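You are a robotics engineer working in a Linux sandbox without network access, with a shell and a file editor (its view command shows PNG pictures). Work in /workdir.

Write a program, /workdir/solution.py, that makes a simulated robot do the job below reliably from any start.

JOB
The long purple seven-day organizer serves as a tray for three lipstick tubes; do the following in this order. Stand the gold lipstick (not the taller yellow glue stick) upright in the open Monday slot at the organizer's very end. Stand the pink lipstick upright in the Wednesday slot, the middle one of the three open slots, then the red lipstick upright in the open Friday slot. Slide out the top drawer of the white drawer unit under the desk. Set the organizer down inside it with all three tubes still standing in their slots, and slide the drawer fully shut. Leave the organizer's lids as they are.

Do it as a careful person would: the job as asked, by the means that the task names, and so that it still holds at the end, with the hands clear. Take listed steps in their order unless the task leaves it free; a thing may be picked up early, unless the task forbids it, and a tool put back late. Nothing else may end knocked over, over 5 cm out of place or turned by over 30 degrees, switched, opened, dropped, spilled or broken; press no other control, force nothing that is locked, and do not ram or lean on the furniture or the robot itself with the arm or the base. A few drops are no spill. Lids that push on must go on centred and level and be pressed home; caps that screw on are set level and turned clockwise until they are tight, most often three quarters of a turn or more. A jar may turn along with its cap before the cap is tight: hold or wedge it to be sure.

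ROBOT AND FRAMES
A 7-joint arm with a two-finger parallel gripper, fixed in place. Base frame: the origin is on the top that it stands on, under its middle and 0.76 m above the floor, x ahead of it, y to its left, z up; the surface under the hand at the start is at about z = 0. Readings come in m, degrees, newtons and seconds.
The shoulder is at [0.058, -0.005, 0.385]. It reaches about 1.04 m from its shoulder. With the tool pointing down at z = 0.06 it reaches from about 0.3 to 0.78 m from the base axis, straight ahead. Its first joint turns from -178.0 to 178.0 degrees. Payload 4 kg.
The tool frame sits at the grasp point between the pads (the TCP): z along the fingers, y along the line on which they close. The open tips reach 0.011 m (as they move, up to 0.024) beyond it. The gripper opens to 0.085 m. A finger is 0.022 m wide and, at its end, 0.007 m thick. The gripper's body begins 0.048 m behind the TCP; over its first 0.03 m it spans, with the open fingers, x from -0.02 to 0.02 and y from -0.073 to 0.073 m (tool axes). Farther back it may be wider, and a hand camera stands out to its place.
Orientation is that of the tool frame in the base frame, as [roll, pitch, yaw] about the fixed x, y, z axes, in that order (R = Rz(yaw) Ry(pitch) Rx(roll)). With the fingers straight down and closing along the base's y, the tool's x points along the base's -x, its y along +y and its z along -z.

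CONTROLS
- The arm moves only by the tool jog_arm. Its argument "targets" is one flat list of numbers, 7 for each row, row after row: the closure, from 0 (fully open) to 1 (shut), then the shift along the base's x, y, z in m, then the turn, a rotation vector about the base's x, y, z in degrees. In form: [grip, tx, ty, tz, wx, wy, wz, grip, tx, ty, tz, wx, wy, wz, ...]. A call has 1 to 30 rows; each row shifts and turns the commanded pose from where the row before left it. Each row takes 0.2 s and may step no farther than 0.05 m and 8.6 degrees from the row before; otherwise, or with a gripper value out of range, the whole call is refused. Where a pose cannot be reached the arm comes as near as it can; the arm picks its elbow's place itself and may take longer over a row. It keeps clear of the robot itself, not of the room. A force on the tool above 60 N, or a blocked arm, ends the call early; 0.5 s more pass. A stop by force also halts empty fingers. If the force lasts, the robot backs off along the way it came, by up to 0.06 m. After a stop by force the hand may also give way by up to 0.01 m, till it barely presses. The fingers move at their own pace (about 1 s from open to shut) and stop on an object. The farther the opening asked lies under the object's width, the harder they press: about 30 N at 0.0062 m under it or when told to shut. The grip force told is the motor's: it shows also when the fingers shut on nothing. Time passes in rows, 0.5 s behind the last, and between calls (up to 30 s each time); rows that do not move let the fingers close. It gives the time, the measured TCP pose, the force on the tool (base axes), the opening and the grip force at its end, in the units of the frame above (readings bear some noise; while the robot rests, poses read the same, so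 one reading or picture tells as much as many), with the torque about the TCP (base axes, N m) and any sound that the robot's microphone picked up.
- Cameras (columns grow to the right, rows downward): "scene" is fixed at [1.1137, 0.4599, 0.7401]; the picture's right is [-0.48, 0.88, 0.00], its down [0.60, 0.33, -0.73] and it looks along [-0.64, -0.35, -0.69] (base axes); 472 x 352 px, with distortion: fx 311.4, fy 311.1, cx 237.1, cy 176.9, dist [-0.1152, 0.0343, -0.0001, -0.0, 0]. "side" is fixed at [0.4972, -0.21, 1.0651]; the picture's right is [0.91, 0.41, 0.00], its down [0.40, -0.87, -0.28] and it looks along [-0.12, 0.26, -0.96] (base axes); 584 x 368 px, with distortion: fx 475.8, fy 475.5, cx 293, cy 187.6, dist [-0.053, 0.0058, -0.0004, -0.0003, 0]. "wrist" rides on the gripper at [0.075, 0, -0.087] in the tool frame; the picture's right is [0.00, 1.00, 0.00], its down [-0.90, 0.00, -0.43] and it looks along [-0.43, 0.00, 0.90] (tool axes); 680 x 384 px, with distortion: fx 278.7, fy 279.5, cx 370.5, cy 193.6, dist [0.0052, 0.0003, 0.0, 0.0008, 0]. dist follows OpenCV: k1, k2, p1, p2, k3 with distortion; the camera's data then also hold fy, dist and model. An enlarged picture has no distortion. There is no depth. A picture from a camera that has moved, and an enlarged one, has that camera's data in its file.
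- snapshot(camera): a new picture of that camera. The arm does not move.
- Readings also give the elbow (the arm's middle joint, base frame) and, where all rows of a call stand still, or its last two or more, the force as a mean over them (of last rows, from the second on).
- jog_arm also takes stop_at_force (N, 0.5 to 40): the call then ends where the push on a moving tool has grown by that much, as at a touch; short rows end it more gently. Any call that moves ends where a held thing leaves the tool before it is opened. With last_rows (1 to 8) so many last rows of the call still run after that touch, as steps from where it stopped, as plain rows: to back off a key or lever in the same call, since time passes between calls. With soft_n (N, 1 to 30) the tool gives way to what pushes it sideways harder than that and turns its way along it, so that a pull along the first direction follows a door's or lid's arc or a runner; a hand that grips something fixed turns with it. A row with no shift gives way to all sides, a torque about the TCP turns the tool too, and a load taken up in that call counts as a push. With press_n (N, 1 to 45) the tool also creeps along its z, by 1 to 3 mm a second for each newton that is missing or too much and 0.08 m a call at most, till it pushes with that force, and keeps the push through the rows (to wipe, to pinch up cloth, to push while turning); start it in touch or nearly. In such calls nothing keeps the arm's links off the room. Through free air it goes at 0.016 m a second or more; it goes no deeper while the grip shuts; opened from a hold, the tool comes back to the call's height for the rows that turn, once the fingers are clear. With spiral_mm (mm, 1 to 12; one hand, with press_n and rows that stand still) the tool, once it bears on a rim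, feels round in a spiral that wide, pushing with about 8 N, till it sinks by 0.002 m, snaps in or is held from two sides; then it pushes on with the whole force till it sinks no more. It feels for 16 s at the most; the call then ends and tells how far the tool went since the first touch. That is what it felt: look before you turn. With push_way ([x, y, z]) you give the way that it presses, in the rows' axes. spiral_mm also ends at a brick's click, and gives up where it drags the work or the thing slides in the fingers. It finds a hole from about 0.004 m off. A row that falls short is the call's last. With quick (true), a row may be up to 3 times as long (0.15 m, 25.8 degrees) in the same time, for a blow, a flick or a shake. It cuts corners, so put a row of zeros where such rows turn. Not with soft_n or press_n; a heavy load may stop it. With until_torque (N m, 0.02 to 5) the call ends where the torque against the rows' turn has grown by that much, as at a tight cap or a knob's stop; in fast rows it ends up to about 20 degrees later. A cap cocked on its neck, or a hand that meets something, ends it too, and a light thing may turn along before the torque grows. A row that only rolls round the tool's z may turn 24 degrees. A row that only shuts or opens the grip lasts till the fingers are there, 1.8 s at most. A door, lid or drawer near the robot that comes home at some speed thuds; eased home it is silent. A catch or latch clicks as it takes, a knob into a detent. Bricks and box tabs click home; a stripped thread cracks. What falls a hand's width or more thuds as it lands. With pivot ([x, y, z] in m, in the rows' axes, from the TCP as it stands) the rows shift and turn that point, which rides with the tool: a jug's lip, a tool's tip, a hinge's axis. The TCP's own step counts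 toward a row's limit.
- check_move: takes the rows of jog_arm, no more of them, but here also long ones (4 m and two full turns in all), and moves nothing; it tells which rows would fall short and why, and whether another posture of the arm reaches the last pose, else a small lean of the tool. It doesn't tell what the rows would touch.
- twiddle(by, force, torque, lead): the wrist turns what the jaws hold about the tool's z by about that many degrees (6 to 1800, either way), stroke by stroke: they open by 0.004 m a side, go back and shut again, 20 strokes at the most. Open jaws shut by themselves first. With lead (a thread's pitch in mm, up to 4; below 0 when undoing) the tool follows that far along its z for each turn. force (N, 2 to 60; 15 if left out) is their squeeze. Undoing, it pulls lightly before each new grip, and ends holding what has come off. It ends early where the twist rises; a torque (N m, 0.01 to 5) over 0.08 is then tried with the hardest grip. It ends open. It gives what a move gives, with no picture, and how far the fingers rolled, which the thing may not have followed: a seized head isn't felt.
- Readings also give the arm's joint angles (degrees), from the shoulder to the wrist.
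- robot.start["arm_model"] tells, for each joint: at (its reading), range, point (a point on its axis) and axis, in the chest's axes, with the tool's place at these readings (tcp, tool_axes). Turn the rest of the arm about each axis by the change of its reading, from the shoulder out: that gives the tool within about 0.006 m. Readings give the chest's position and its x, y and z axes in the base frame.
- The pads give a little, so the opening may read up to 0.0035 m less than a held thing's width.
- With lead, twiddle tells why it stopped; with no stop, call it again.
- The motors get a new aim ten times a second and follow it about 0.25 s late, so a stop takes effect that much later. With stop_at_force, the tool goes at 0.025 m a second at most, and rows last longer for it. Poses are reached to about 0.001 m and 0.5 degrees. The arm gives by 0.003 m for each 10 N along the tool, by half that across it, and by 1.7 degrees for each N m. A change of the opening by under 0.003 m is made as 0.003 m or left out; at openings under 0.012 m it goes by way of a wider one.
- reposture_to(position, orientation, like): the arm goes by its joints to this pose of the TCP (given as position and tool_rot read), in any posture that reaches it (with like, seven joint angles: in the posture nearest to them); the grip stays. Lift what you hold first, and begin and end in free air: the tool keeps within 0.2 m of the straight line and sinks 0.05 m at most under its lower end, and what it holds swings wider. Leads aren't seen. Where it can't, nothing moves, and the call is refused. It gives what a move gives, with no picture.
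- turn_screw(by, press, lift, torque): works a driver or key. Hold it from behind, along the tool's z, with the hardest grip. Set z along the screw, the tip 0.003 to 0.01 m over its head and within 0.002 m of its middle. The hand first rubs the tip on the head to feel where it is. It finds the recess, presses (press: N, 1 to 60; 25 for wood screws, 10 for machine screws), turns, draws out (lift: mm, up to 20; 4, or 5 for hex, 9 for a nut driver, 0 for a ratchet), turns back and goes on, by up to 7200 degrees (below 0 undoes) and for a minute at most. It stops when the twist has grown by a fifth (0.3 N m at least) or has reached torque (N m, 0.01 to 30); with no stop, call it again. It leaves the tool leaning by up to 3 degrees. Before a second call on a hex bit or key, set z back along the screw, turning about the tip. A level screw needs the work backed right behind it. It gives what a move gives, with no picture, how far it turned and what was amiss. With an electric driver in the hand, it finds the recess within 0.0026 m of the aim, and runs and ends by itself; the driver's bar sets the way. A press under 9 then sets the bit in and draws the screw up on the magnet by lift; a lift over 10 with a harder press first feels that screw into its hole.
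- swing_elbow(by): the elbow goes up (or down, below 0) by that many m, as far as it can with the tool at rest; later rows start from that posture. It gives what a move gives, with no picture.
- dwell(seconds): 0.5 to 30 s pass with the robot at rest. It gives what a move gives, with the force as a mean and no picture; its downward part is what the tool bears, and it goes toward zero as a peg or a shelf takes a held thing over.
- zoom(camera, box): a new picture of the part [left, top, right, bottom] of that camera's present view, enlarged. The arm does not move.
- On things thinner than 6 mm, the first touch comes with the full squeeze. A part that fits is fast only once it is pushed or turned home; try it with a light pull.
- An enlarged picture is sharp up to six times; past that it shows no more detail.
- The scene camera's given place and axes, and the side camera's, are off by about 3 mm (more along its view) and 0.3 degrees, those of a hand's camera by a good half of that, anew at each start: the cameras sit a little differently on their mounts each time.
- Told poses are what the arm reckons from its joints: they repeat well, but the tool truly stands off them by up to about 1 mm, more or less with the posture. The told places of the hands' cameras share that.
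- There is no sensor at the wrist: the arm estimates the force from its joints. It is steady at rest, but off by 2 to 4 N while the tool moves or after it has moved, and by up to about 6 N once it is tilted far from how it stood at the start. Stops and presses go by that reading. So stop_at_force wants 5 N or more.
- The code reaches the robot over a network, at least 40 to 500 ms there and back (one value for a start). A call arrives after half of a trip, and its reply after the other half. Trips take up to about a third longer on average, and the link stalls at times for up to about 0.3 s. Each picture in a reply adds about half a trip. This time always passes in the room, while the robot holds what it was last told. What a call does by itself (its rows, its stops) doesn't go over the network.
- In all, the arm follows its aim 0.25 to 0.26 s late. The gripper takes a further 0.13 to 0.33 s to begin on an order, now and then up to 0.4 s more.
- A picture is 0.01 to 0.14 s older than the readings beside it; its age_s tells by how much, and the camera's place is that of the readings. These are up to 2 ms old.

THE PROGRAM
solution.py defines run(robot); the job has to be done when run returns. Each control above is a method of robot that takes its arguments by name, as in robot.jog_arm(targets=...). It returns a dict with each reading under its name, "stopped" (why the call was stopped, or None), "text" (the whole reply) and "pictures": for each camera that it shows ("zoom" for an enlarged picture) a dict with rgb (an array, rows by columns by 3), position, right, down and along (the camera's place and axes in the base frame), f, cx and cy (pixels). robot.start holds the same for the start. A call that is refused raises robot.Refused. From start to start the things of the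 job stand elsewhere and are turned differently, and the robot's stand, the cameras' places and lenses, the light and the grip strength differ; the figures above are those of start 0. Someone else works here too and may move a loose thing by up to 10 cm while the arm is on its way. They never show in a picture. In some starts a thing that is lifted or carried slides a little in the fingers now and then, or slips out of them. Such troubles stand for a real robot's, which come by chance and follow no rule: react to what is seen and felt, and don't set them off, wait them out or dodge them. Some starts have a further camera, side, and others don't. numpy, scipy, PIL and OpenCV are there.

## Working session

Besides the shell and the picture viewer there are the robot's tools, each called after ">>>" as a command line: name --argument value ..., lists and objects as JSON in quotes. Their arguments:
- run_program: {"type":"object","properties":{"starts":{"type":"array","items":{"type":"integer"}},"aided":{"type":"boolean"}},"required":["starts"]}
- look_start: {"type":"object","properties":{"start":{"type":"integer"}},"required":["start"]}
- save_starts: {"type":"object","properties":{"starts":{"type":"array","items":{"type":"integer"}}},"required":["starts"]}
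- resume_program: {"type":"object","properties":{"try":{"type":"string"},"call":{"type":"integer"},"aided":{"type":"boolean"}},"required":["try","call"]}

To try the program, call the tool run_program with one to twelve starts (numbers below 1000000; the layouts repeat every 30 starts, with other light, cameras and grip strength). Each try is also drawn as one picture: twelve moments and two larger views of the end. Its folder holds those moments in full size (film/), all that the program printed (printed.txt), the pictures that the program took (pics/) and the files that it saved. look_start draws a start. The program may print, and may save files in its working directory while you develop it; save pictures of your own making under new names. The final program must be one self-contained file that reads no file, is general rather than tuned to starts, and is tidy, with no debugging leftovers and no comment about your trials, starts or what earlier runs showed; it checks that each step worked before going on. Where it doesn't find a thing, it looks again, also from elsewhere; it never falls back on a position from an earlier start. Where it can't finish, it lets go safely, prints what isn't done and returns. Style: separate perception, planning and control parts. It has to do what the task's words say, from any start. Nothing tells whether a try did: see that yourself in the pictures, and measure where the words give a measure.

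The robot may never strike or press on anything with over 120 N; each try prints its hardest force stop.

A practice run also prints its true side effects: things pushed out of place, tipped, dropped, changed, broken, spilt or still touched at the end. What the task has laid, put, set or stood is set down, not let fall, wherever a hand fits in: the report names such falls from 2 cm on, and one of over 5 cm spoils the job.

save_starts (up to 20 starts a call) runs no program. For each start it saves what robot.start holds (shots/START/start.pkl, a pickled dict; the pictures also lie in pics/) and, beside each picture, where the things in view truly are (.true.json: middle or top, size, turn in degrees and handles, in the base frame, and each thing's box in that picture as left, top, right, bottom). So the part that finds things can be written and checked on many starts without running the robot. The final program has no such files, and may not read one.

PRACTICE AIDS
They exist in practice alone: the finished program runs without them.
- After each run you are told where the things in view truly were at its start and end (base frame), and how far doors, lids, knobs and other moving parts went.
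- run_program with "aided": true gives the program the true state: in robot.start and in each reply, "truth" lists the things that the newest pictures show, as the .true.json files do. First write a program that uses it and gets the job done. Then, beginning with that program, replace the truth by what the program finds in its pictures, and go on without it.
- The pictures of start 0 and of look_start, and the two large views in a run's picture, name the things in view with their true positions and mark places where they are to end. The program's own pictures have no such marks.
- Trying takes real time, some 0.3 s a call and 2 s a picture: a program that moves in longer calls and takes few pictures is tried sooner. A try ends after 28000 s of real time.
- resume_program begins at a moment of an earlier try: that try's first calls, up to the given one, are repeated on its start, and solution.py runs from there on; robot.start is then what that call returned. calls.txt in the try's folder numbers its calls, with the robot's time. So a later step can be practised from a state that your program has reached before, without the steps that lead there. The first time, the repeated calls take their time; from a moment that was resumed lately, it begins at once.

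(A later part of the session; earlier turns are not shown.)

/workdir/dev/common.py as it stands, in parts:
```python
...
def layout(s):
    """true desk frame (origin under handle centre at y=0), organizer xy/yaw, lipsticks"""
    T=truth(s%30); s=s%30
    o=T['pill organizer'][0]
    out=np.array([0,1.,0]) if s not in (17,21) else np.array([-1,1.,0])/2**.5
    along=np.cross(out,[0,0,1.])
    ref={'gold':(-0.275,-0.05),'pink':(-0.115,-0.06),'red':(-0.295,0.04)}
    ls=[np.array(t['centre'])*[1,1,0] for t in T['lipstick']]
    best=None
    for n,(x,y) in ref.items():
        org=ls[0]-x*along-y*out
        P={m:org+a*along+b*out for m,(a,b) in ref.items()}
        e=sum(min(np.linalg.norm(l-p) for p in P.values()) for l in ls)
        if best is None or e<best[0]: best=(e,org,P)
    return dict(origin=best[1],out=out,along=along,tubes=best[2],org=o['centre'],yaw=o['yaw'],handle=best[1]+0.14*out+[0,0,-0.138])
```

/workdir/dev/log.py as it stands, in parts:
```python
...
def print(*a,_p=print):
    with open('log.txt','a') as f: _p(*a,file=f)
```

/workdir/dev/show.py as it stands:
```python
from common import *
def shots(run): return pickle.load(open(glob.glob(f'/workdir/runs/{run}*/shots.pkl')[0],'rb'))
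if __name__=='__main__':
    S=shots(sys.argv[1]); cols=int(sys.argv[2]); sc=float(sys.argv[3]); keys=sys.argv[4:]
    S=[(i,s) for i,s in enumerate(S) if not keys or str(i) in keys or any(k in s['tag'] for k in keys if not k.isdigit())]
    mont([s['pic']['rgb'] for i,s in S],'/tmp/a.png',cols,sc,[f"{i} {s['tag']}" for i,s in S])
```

View /tmp/a.png

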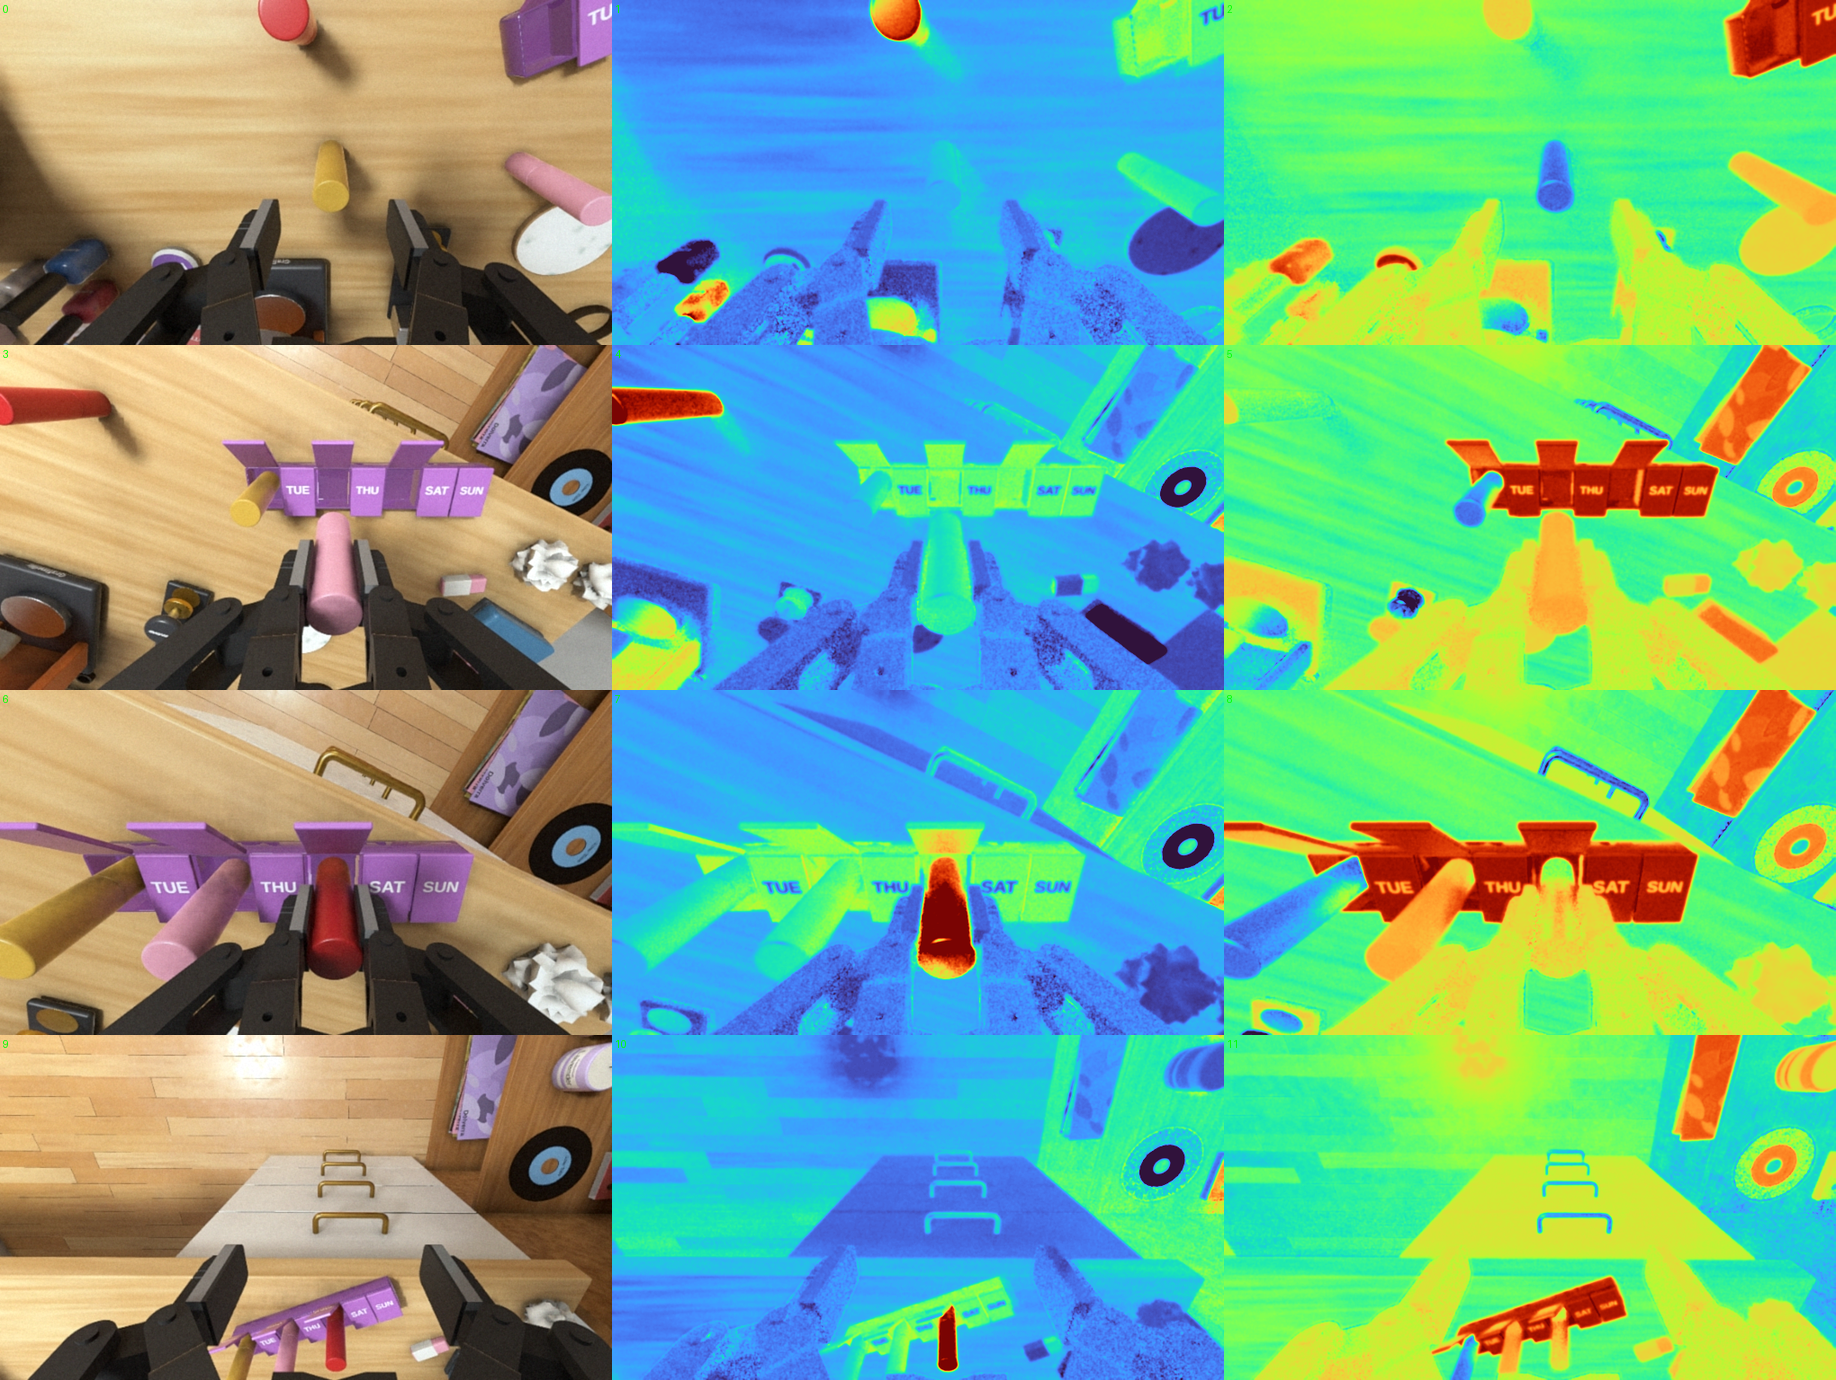

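View /tmp/b.png

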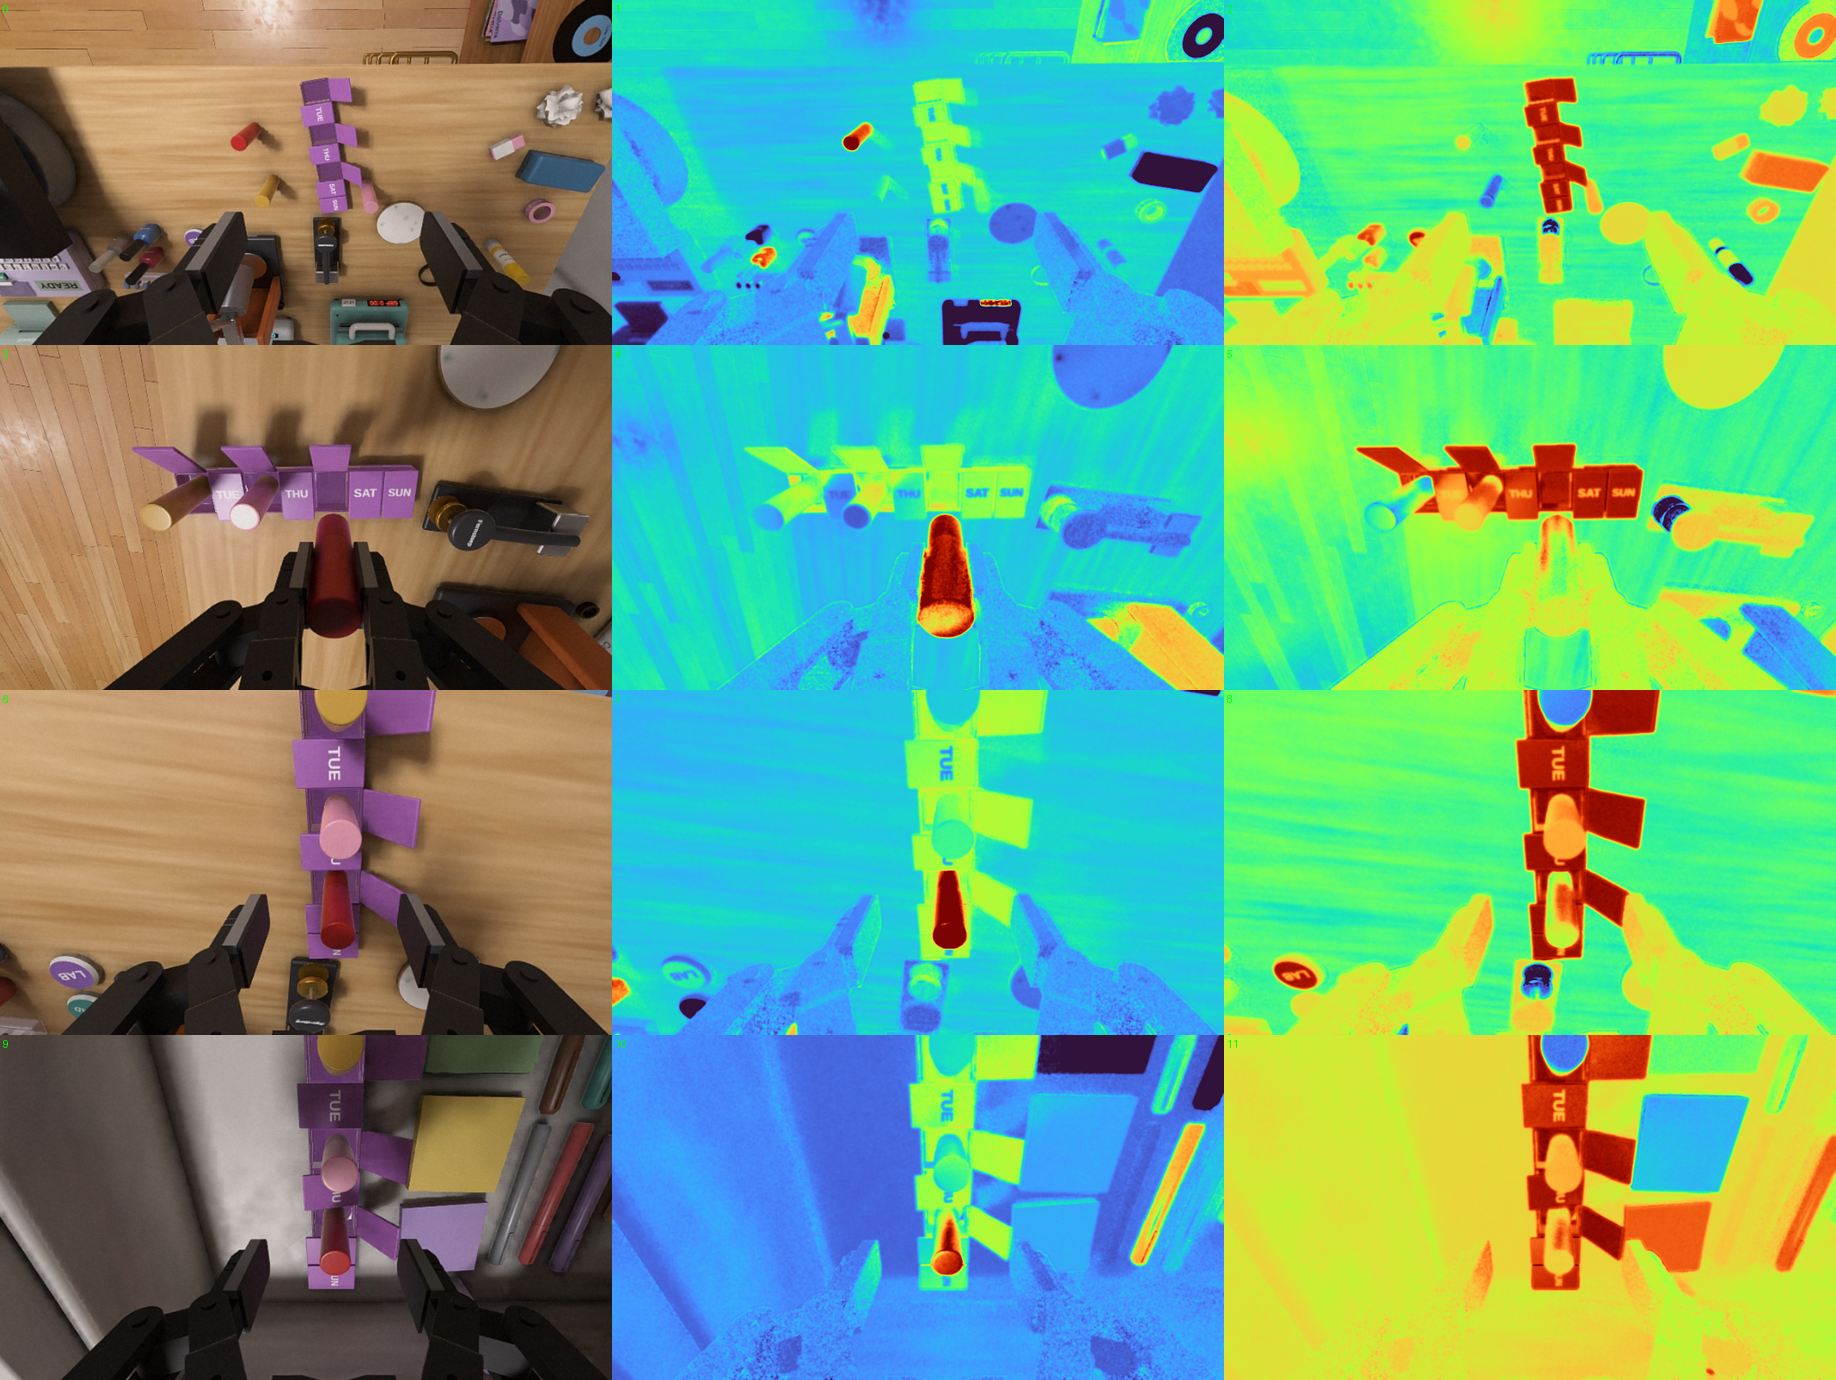

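```bash
cd /workdir/runs; for s in 8 3; do echo == $s; grep -E "^ *org" 008_start$s/log.txt | cut -c1-330; done; echo == 6;  grep -E "^ *(gold|down|grip|lift)" 008_start6/log.txt | head -9| cut -c1-300; for s in 0 2 15 17 22 24; do echo == $s; grep -E "^ *org (grip|lift |set|placed high)" 008_start$s/log.txt | grep '^ ' | sed 's/.*)\]//' ; done; for s in 1 4 21; do echo == $s;  grep -E "^ *org (grip|lift |set|placed high)" 007_start$s/*.txt -h | grep '^ ' | sed 's/.*)\]//' ; done
```

```text
== 8
  org high [([0.522, 0.096, 0.037], 0), ([0.531, 0.035, 0.037], 0), ([0.538, -0.027, 0.037], 0)] [0.533, 0.005, 0.01] -82.0 0 [125, 125, 125, 0, 0, 0, 0]
  org hover [([0.522, 0.096, 0.037], 0), ([0.531, 0.035, 0.037], 0), ([0.538, -0.027, 0.037], 0)] [0.533, 0.005, 0.01] -82.0 0 [125, 125, 125, 0, 0, 0, 0]
org at 129.2 [0.5312, 0.0042, 0.0244] [-179.8, -0.3, 98.0] F [0.8, 2.2, 1.0] w 0.066 0.1 [3, 56, 5, 101, -11, 24, 107] None [] [0.3097]
  org around [([0.522, 0.096, 0.037], 0), ([0.531, 0.035, 0.037], 0), ([0.538, -0.027, 0.037], 0)] [0.533, 0.005, 0.01] -82.0 0 [125, 125, 125, 0, 0, 0, 0]
org grip 131.7 [0.5312, 0.0041, 0.0246] [-179.8, -0.3, 98.1] F [1.3, 1.8, 1.3] w 0.046 25.3 [3, 56, 5, 101, -11, 24, 107] None [] [0.3097]
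  org grip [([0.524, 0.096, 0.037], 0), ([0.532, 0.035, 0.037], 0), ([0.54, -0.027, 0.037], 0)] [0.534, 0.005, 0.01] -81.0 0 [125, 125, 125, 0, 0, 0, 0]
org lift 133.8 [0.5304, 0.0045, 0.0553] [-179.8, -0.3, 98.0] F [1.6, 0.6, -2.5] w 0.046 25.1 [4, 52, 5, 102, -10, 27, 106] None [] [0.3097]
  org lift [([0.523, 0.097, 0.068], 0), ([0.532, 0.035, 0.068], 0), ([0.539, -0.026, 0.068], 0)] [0.533, 0.006, 0.041] -82.0 0 [125, 125, 125, 0, 0, 0, 0]
  org liftz [([0.523, 0.097, 0.067], 0), ([0.532, 0.035, 0.068], 0), ([0.539, -0.027, 0.068], 0)] [0.534, 0.005, 0.041] -82.0 0 [125, 125, 125, 0, 0, 0, 0]
  org carry [([0.71, 0.26, 0.065], 0), ([0.648, 0.26, 0.066], 0), ([0.586, 0.261, 0.066], 0)] [0.618, 0.262, 0.039] -179.0 0 [125, 125, 125, 0, 0, 0, 0]
org low 143.2 [0.6158, 0.2655, -0.1396] [180.0, -0.3, 0.2] F [-0.7, 1.4, 0.2] w 0.0455 25.1 [38, 88, 30, 57, -46, 45, -1] None [] [0.3097]
  org low [([0.71, 0.259, -0.134], 3), ([0.648, 0.259, -0.131], 3), ([0.586, 0.261, -0.128], 3)] [0.617, 0.262, -0.157] -180.0 3 [125, 125, 124, 0, 2, 0, 0]
org set 147.4 [0.6158, 0.266, -0.1785] [179.9, -0.5, 0.0] F [-0.3, -0.2, 0.3] w 0.0455 25.0 [38, 93, 31, 52, -47, 44, -2] stopped in row 17: the force on the tool changed by as much as was asked; the commanded pose now lies on the row's line, as far along as the tool got ["stopped in row 17: the force on the tool changed by as m
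  org set [([0.71, 0.259, -0.169], 2), ([0.648, 0.259, -0.169], 2), ([0.586, 0.261, -0.168], 2)] [0.618, 0.263, -0.196] 180.0 2 [125, 125, 124, 0, 2, 0, 0]
org free 149.2 [0.616, 0.2653, -0.1793] [179.8, 0.1, 0.0] F [0.4, -1.4, 1.4] w 0.0655 0.1 [38, 94, 32, 51, -47, 46, -3] None [] [0.3097]
  org placed [([0.71, 0.26, -0.169], 0), ([0.649, 0.26, -0.169], 0), ([0.586, 0.262, -0.169], 0)] [0.619, 0.262, -0.196] 180.0 0 [125, 125, 124, 0, 14, 0, 0]
  org placed high [([0.71, 0.26, -0.169], 0), ([0.649, 0.26, -0.169], 0), ([0.586, 0.262, -0.169], 0)] [0.619, 0.262, -0.196] 180.0 0 [125, 125, 124, 0, 14, 0, 0]
== 3
  org high [([0.486, 0.08, 0.037], 0), ([0.542, 0.057, 0.037], 0), ([0.601, 0.033, 0.037], 0)] [0.572, 0.045, 0.01] -22.0 0 [125, 125, 0, 125, 0, 0, 0]
  org hover [([0.486, 0.08, 0.037], 0), ([0.542, 0.057, 0.037], 0), ([0.601, 0.033, 0.037], 0)] [0.572, 0.045, 0.01] -22.0 0 [125, 125, 0, 125, 0, 0, 0]
org at 122.7 [0.571, 0.0437, 0.0241] [-179.8, 0.0, -21.8] F [2.5, 0.6, 1.1] w 0.0661 0.0 [14, 59, 14, 93, -24, 32, -6] None [] [0.308]
  org around [([0.486, 0.08, 0.037], 0), ([0.542, 0.057, 0.037], 0), ([0.601, 0.033, 0.037], 0)] [0.572, 0.045, 0.01] -22.0 0 [125, 125, 0, 125, 0, 0, 0]
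org grip 125.2 [0.5713, 0.0439, 0.0244] [-179.7, -0.1, -21.8] F [1.8, -0.3, 0.4] w 0.0455 37.4 [14, 59, 14, 93, -24, 32, -6] None [] [0.308]
  org grip [([0.487, 0.08, 0.037], 0), ([0.542, 0.057, 0.037], 0), ([0.601, 0.034, 0.037], 0)] [0.572, 0.046, 0.01] -22.0 0 [125, 125, 0, 125, 0, 0, 0]
org lift 127.1 [0.5715, 0.0433, 0.0548] [-179.7, -0.1, -21.8] F [1.3, -0.7, -1.3] w 0.0311 0.6 [14, 55, 16, 93, -23, 35, -7] stopped in row 6: the held thing left the tool; the commanded pose is now the measured one ['stopped in row 6: the held thing left the tool; the commanded pose is now the measured one'] [0.308]
  org lift [([0.488, 0.083, 0.037], 0), ([0.545, 0.063, 0.037], 0), ([0.605, 0.042, 0.037], 0)] [0.576, 0.052, 0.01] -19.0 0 [125, 125, 0, 125, 23, 0, 0]
  org liftz [([0.491, 0.087, 0.037], 0), ([0.547, 0.065, 0.037], 0), ([0.607, 0.042, 0.037], 0)] [0.578, 0.054, 0.01] -21.0 0 [125, 125, 0, 125, 29, 0, 0]
  org carry [([0.514, 0.34, -0.196], 90), ([0.576, 0.357, -0.196], 90), ([0.668, 0.309, -0.196], 90)] [0.567, 0.25, 0.008] 0.0 93 [125, 116, 0, 115, 0, 0, 0]
org low 134.1 [0.5662, 0.2646, -0.066] [179.9, 0.0, 0.1] F [1.1, -1.3, 2.0] w 0.0 27.2 [33, 73, 11, 75, -19, 34, -14] stopped in row 10: the held thing left the tool; the commanded pose is now the measured one ['heard: thud', 'stopped in row 10: the held thing left the tool; the commanded pose is now the measured one'] [0.308]
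  org low [([0.514, 0.34, -0.196], 90), ([0.576, 0.357, -0.196], 90), ([0.668, 0.309, -0.196], 90)] [0.568, 0.227, -0.196] -1.0 0 [111, 117, 0, 115, 0, 0, 0]
org set 139.9 [0.566, 0.2648, -0.1355] [179.9, 0.0, 0.1] F [2.2, -0.3, 0.7] w 0.0 27.1 [33, 82, 10, 69, -20, 31, -14] None [] [0.308]
  org set [([0.514, 0.34, -0.196], 90), ([0.576, 0.357, -0.196], 90), ([0.668, 0.309, -0.196], 90)] [0.568, 0.227, -0.196] -1.0 0 [111, 117, 0, 115, 0, 0, 0]
org free 142.1 [0.566, 0.2649, -0.1353] [179.9, 0.0, 0.1] F [2.2, -0.4, 0.7] w 0.0661 0.1 [33, 82, 10, 69, -20, 31, -14] None [] [0.308]
  org placed [([0.514, 0.34, -0.196], 90), ([0.576, 0.357, -0.196], 90), ([0.668, 0.309, -0.196], 90)] [0.568, 0.227, -0.196] -1.0 0 [111, 117, 0, 115, 0, 0, 0]
  org placed high [([0.514, 0.34, -0.196], 90), ([0.576, 0.357, -0.196], 90), ([0.668, 0.309, -0.196], 90)] [0.568, 0.227, -0.196] -1.0 0 [111, 117, 0, 115, 0, 0, 0]
== 6
  gold high [([0.49, -0.05, 0.033], 0), ([0.65, -0.06, 0.033], 0), ([0.47, 0.04, 0.033], 0)] [0.735, 0.033, 0.01] -108.0 0 [0, 0, 0, 125, 125, 0]
  gold hover [([0.49, -0.05, 0.033], 0), ([0.65, -0.06, 0.033], 0), ([0.47, 0.04, 0.033], 0)] [0.735, 0.033, 0.01] -108.0 0 [0, 0, 0, 125, 125, 0]
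down 9.8 [0.4905, -0.0503, 0.0553] [-180.0, 0.2, 89.9] F [0.2, -0.6, 0.7] w 0.0552 0.0 [-12, 50, -8, 109, 16, 22, 82] None [] [0.0]
  gold around [([0.49, -0.05, 0.033], 0), ([0.65, -0.06, 0.033], 0), ([0.47, 0.04, 0.033], 0)] [0.735, 0.033, 0.01] -108.0 0 [0, 0, 0, 125, 125, 0]
grip 11.7 [0.4906, -0.0501, 0.0558] [179.9, 0.2, 89.9] F [0.3, -0.6, 1.1] w 0.0216 38.0 [-12, 50, -8, 109, 16, 22, 82] None [] [0.0]
lift 13.5 [0.4904, -0.0496, 0.1513] [179.9, 0.2, 89.9] F [0.7, 1.0, 1.3] w 0.0176 1.1 [-14, 38, -11, 108, 12, 35, 85] None [] [0.0]
  gold held [([0.526, -0.05, 0.027], 64), ([0.65, -0.06, 0.033], 0), ([0.47, 0.04, 0.033], 0)] [0.735, 0.033, 0.01] -108.0 0 [0, 0, 0, 125, 125, 0]
  gold above [([0.57, -0.053, 0.011], 90), ([0.65, -0.06, 0.033], 0), ([0.47, 0.04, 0.033], 0)] [0.735, 0.033, 0.01] -108.0 0 [0, 0, 0, 125, 125, 0]
  gold near [([0.57, -0.052, 0.011], 90), ([0.65, -0.06, 0.033], 0), ([0.47, 0.04, 0.033], 0)] [0.735, 0.033, 0.01] -108.0 0 [0, 0, 0, 125, 125, 0, 125]
== 0
 [0.61, 0.072, 0.01] 24.0 0 [125, 125, 0, 125, 0, 0, 0]
 [0.609, 0.072, 0.04] 24.0 0 [125, 125, 0, 125, 0, 0, 0]
 [0.566, 0.269, -0.196] 0.0 0 [125, 125, 0, 125, 0, 0, 0]
 [0.566, 0.269, -0.196] 0.0 0 [125, 125, 0, 125, 0, 0, 0]
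== 2
 [0.594, 0.087, 0.01] 8.0 0 [125, 125, 125, 0, 0, 0, 0]
 [0.594, 0.087, 0.039] 8.0 0 [125, 125, 125, 0, 0, 0, 0]
 [0.616, 0.268, -0.196] 0.0 0 [125, 125, 125, 0, 0, 0, 0]
 [0.616, 0.268, -0.196] 0.0 0 [125, 125, 125, 0, 0, 0, 0]
== 15
 [0.668, 0.079, 0.01] 167.0 0 [125, 0, 0, 125, 0, 0, 125]
 [0.668, 0.079, 0.04] 167.0 0 [125, 0, 0, 125, 0, 0, 125]
 [0.615, 0.262, -0.196] -180.0 0 [125, 0, 0, 125, 0, 0, 125]
 [0.616, 0.263, -0.196] -180.0 0 [125, 0, 0, 125, 0, 0, 125]
== 17
 [0.35, 0.485, 0.01] 53.0 0 [125, 125, 125, 0, 0, 0, 0]
 [0.35, 0.484, 0.04] 53.0 0 [125, 125, 125, 0, 0, 0, 0]
 [0.246, 0.624, -0.196] 45.0 0 [125, 125, 125, 0, 0, 0, 0]
 [0.246, 0.624, -0.196] 45.0 0 [125, 125, 125, 0, 0, 0, 0]
== 22
 [0.537, 0.045, 0.01] -99.0 0 [0, 0, 125, 125, 125, 0, 0]
 [0.537, 0.046, 0.04] -99.0 1 [0, 0, 125, 125, 125, 0, 0]
 [0.615, 0.261, -0.196] 180.0 1 [0, 0, 125, 125, 125, 0, 0]
 [0.615, 0.261, -0.196] -180.0 0 [0, 0, 125, 125, 125, 0, 0]
== 24
 [0.524, 0.072, 0.01] 162.0 0 [0, 0, 125, 125, 0, 125, 0]
 [0.524, 0.072, 0.04] 162.0 0 [0, 0, 125, 125, 0, 125, 0]
 [0.565, 0.262, -0.196] 180.0 0 [0, 0, 125, 125, 0, 125, 0]
 [0.565, 0.262, -0.196] 180.0 0 [0, 0, 125, 125, 0, 125, 0]
== 1
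 [0.724, 0.09, 0.01] -13.0 0 [125, 125, 0, 0, 125, 0, 0]
 [0.723, 0.089, 0.039] -13.0 0 [125, 125, 0, 0, 125, 0, 0]
 [0.666, 0.267, -0.196] 1.0 0 [125, 125, 0, 0, 125, 0, 0]
 [0.665, 0.267, -0.196] 1.0 0 [125, 125, 0, 0, 125, 0, 0]
== 4
 [0.624, 0.055, 0.01] -153.0 0 [125, 0, 0, 0, 125, 125, 0]
 [0.624, 0.055, 0.04] -153.0 0 [125, 0, 0, 0, 125, 125, 0]
 [0.616, 0.264, -0.196] 180.0 2 [125, 0, 0, 2, 125, 125, 0]
 [0.616, 0.263, -0.196] -180.0 0 [125, 0, 0, 0, 125, 125, 0]
== 21
 [0.393, 0.466, 0.01] -167.0 0 [125, 0, 0, 125, 0, 125, 0]
 [0.394, 0.466, 0.04] -167.0 0 [125, 0, 0, 125, 0, 125, 0]
 [0.216, 0.586, -0.196] -135.0 0 [125, 0, 0, 125, 0, 125, 0]
 [0.216, 0.585, -0.196] -135.0 0 [125, 0, 0, 125, 0, 125, 0]
```

```bash
cd /workdir/dev; ls ../runs/008_start6; python3 - <<'P'
from show import *
for run in sorted(glob.glob('/workdir/runs/00[78]_*')):
    run=os.path.basename(run); S=pickle.load(open(f'/workdir/runs/{run}/shots.pkl','rb')); s=int(run.split('start')[1]); Y=layout(s)
    names=set(); msg=[]
    for sh in S:
        for t in sh['truth']:
            names.add(t['name'])
            if t['name']=='pill organizer' and not sh['tag'].startswith('org') and S.index(sh)<36 and np.linalg.norm(np.array(t['centre'])-Y['org'])>0.002: msg.append((sh['tag'],t['centre']))
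            if t['name']=='lipstick' and sh['tag'].endswith('hover') and not sh['tag'].startswith('org') and abs(t['centre'][2]-0.033)<0.002:
                if min(np.linalg.norm(np.array(t['centre'])[:2]-p[:2]) for p in Y['tubes'].values())>0.002: msg.append((sh['tag'],'tube',t['centre']))
    print(run,msg[:3])
print(names)
P
sed -n 1,3p ../runs/008_start6/calls.txt | cut -c1-200
```

```text
calls.txt
film
film.png
log.txt
pics
printed.txt
shots.pkl
solution.py
1 1.3 s jog_arm
2 4.5 s jog_arm
3 4.5 s snapshotTraceback (most recent call last):
  File "<stdin>", line 8, in <module>
ValueError: The truth value of an array with more than one element is ambiguous. Use a.any() or a.all()
```

```bash
cd /workdir/dev; python3 - <<'P'
from show import *
for run in sorted(glob.glob('/workdir/runs/00[78]_*')):
    run=os.path.basename(run); S=pickle.load(open(f'/workdir/runs/{run}/shots.pkl','rb')); s=int(run.split('start')[1]); Y=layout(s)
    names=set(); msg=[]
    for i,sh in enumerate(S):
        for t in sh['truth']:
            names.add(t['name'])
            if t['name']=='pill organizer' and i<36 and np.linalg.norm(np.array(t['centre'])-Y['org'])>0.002: msg.append((sh['tag'],t['centre']))
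            if t['name']=='lipstick' and sh['tag'].endswith('hover') and not sh['tag'].startswith('org') and abs(t['centre'][2]-0.033)<0.002:
                if min(np.linalg.norm(np.array(t['centre'])[:2]-p[:2]) for p in Y['tubes'].values())>0.002: msg.append((sh['tag'],'tube',t['centre']))
    print(run,msg[:3])
print(names)
P
cat ../runs/008_start6/printed.txt | head -20
```

```text
007_start1 []
007_start21 []
007_start4 []
008_start0 []
008_start15 []
008_start17 []
008_start2 []
008_start20 [('pink held', [0.677, 0.041, 0.088]), ('pink above', [0.779, -0.02, 0.169]), ('pink near', [0.849, -0.05, 0.19])]
008_start22 []
008_start24 []
008_start3 []
008_start6 []
008_start8 []
{'pill organizer saturday lid', 'pill organizer Monday cell', 'pill organizer friday lid', 'badge press lever', 'pill organizer wednesday lid', 'desk pedestal drawer1', 'pill organizer Friday cell', 'blank coaster', 'eraser', 'desk top drawer', 'pill organizer', 'pill organizer sunday lid', 'seal embosser lever', 'pill organizer thursday lid', 'pill organizer monday lid', 'lipstick cap', 'crumpled paper', 'lipstick', 'pill organizer Wednesday cell', 'pill organizer tuesday lid'}
```

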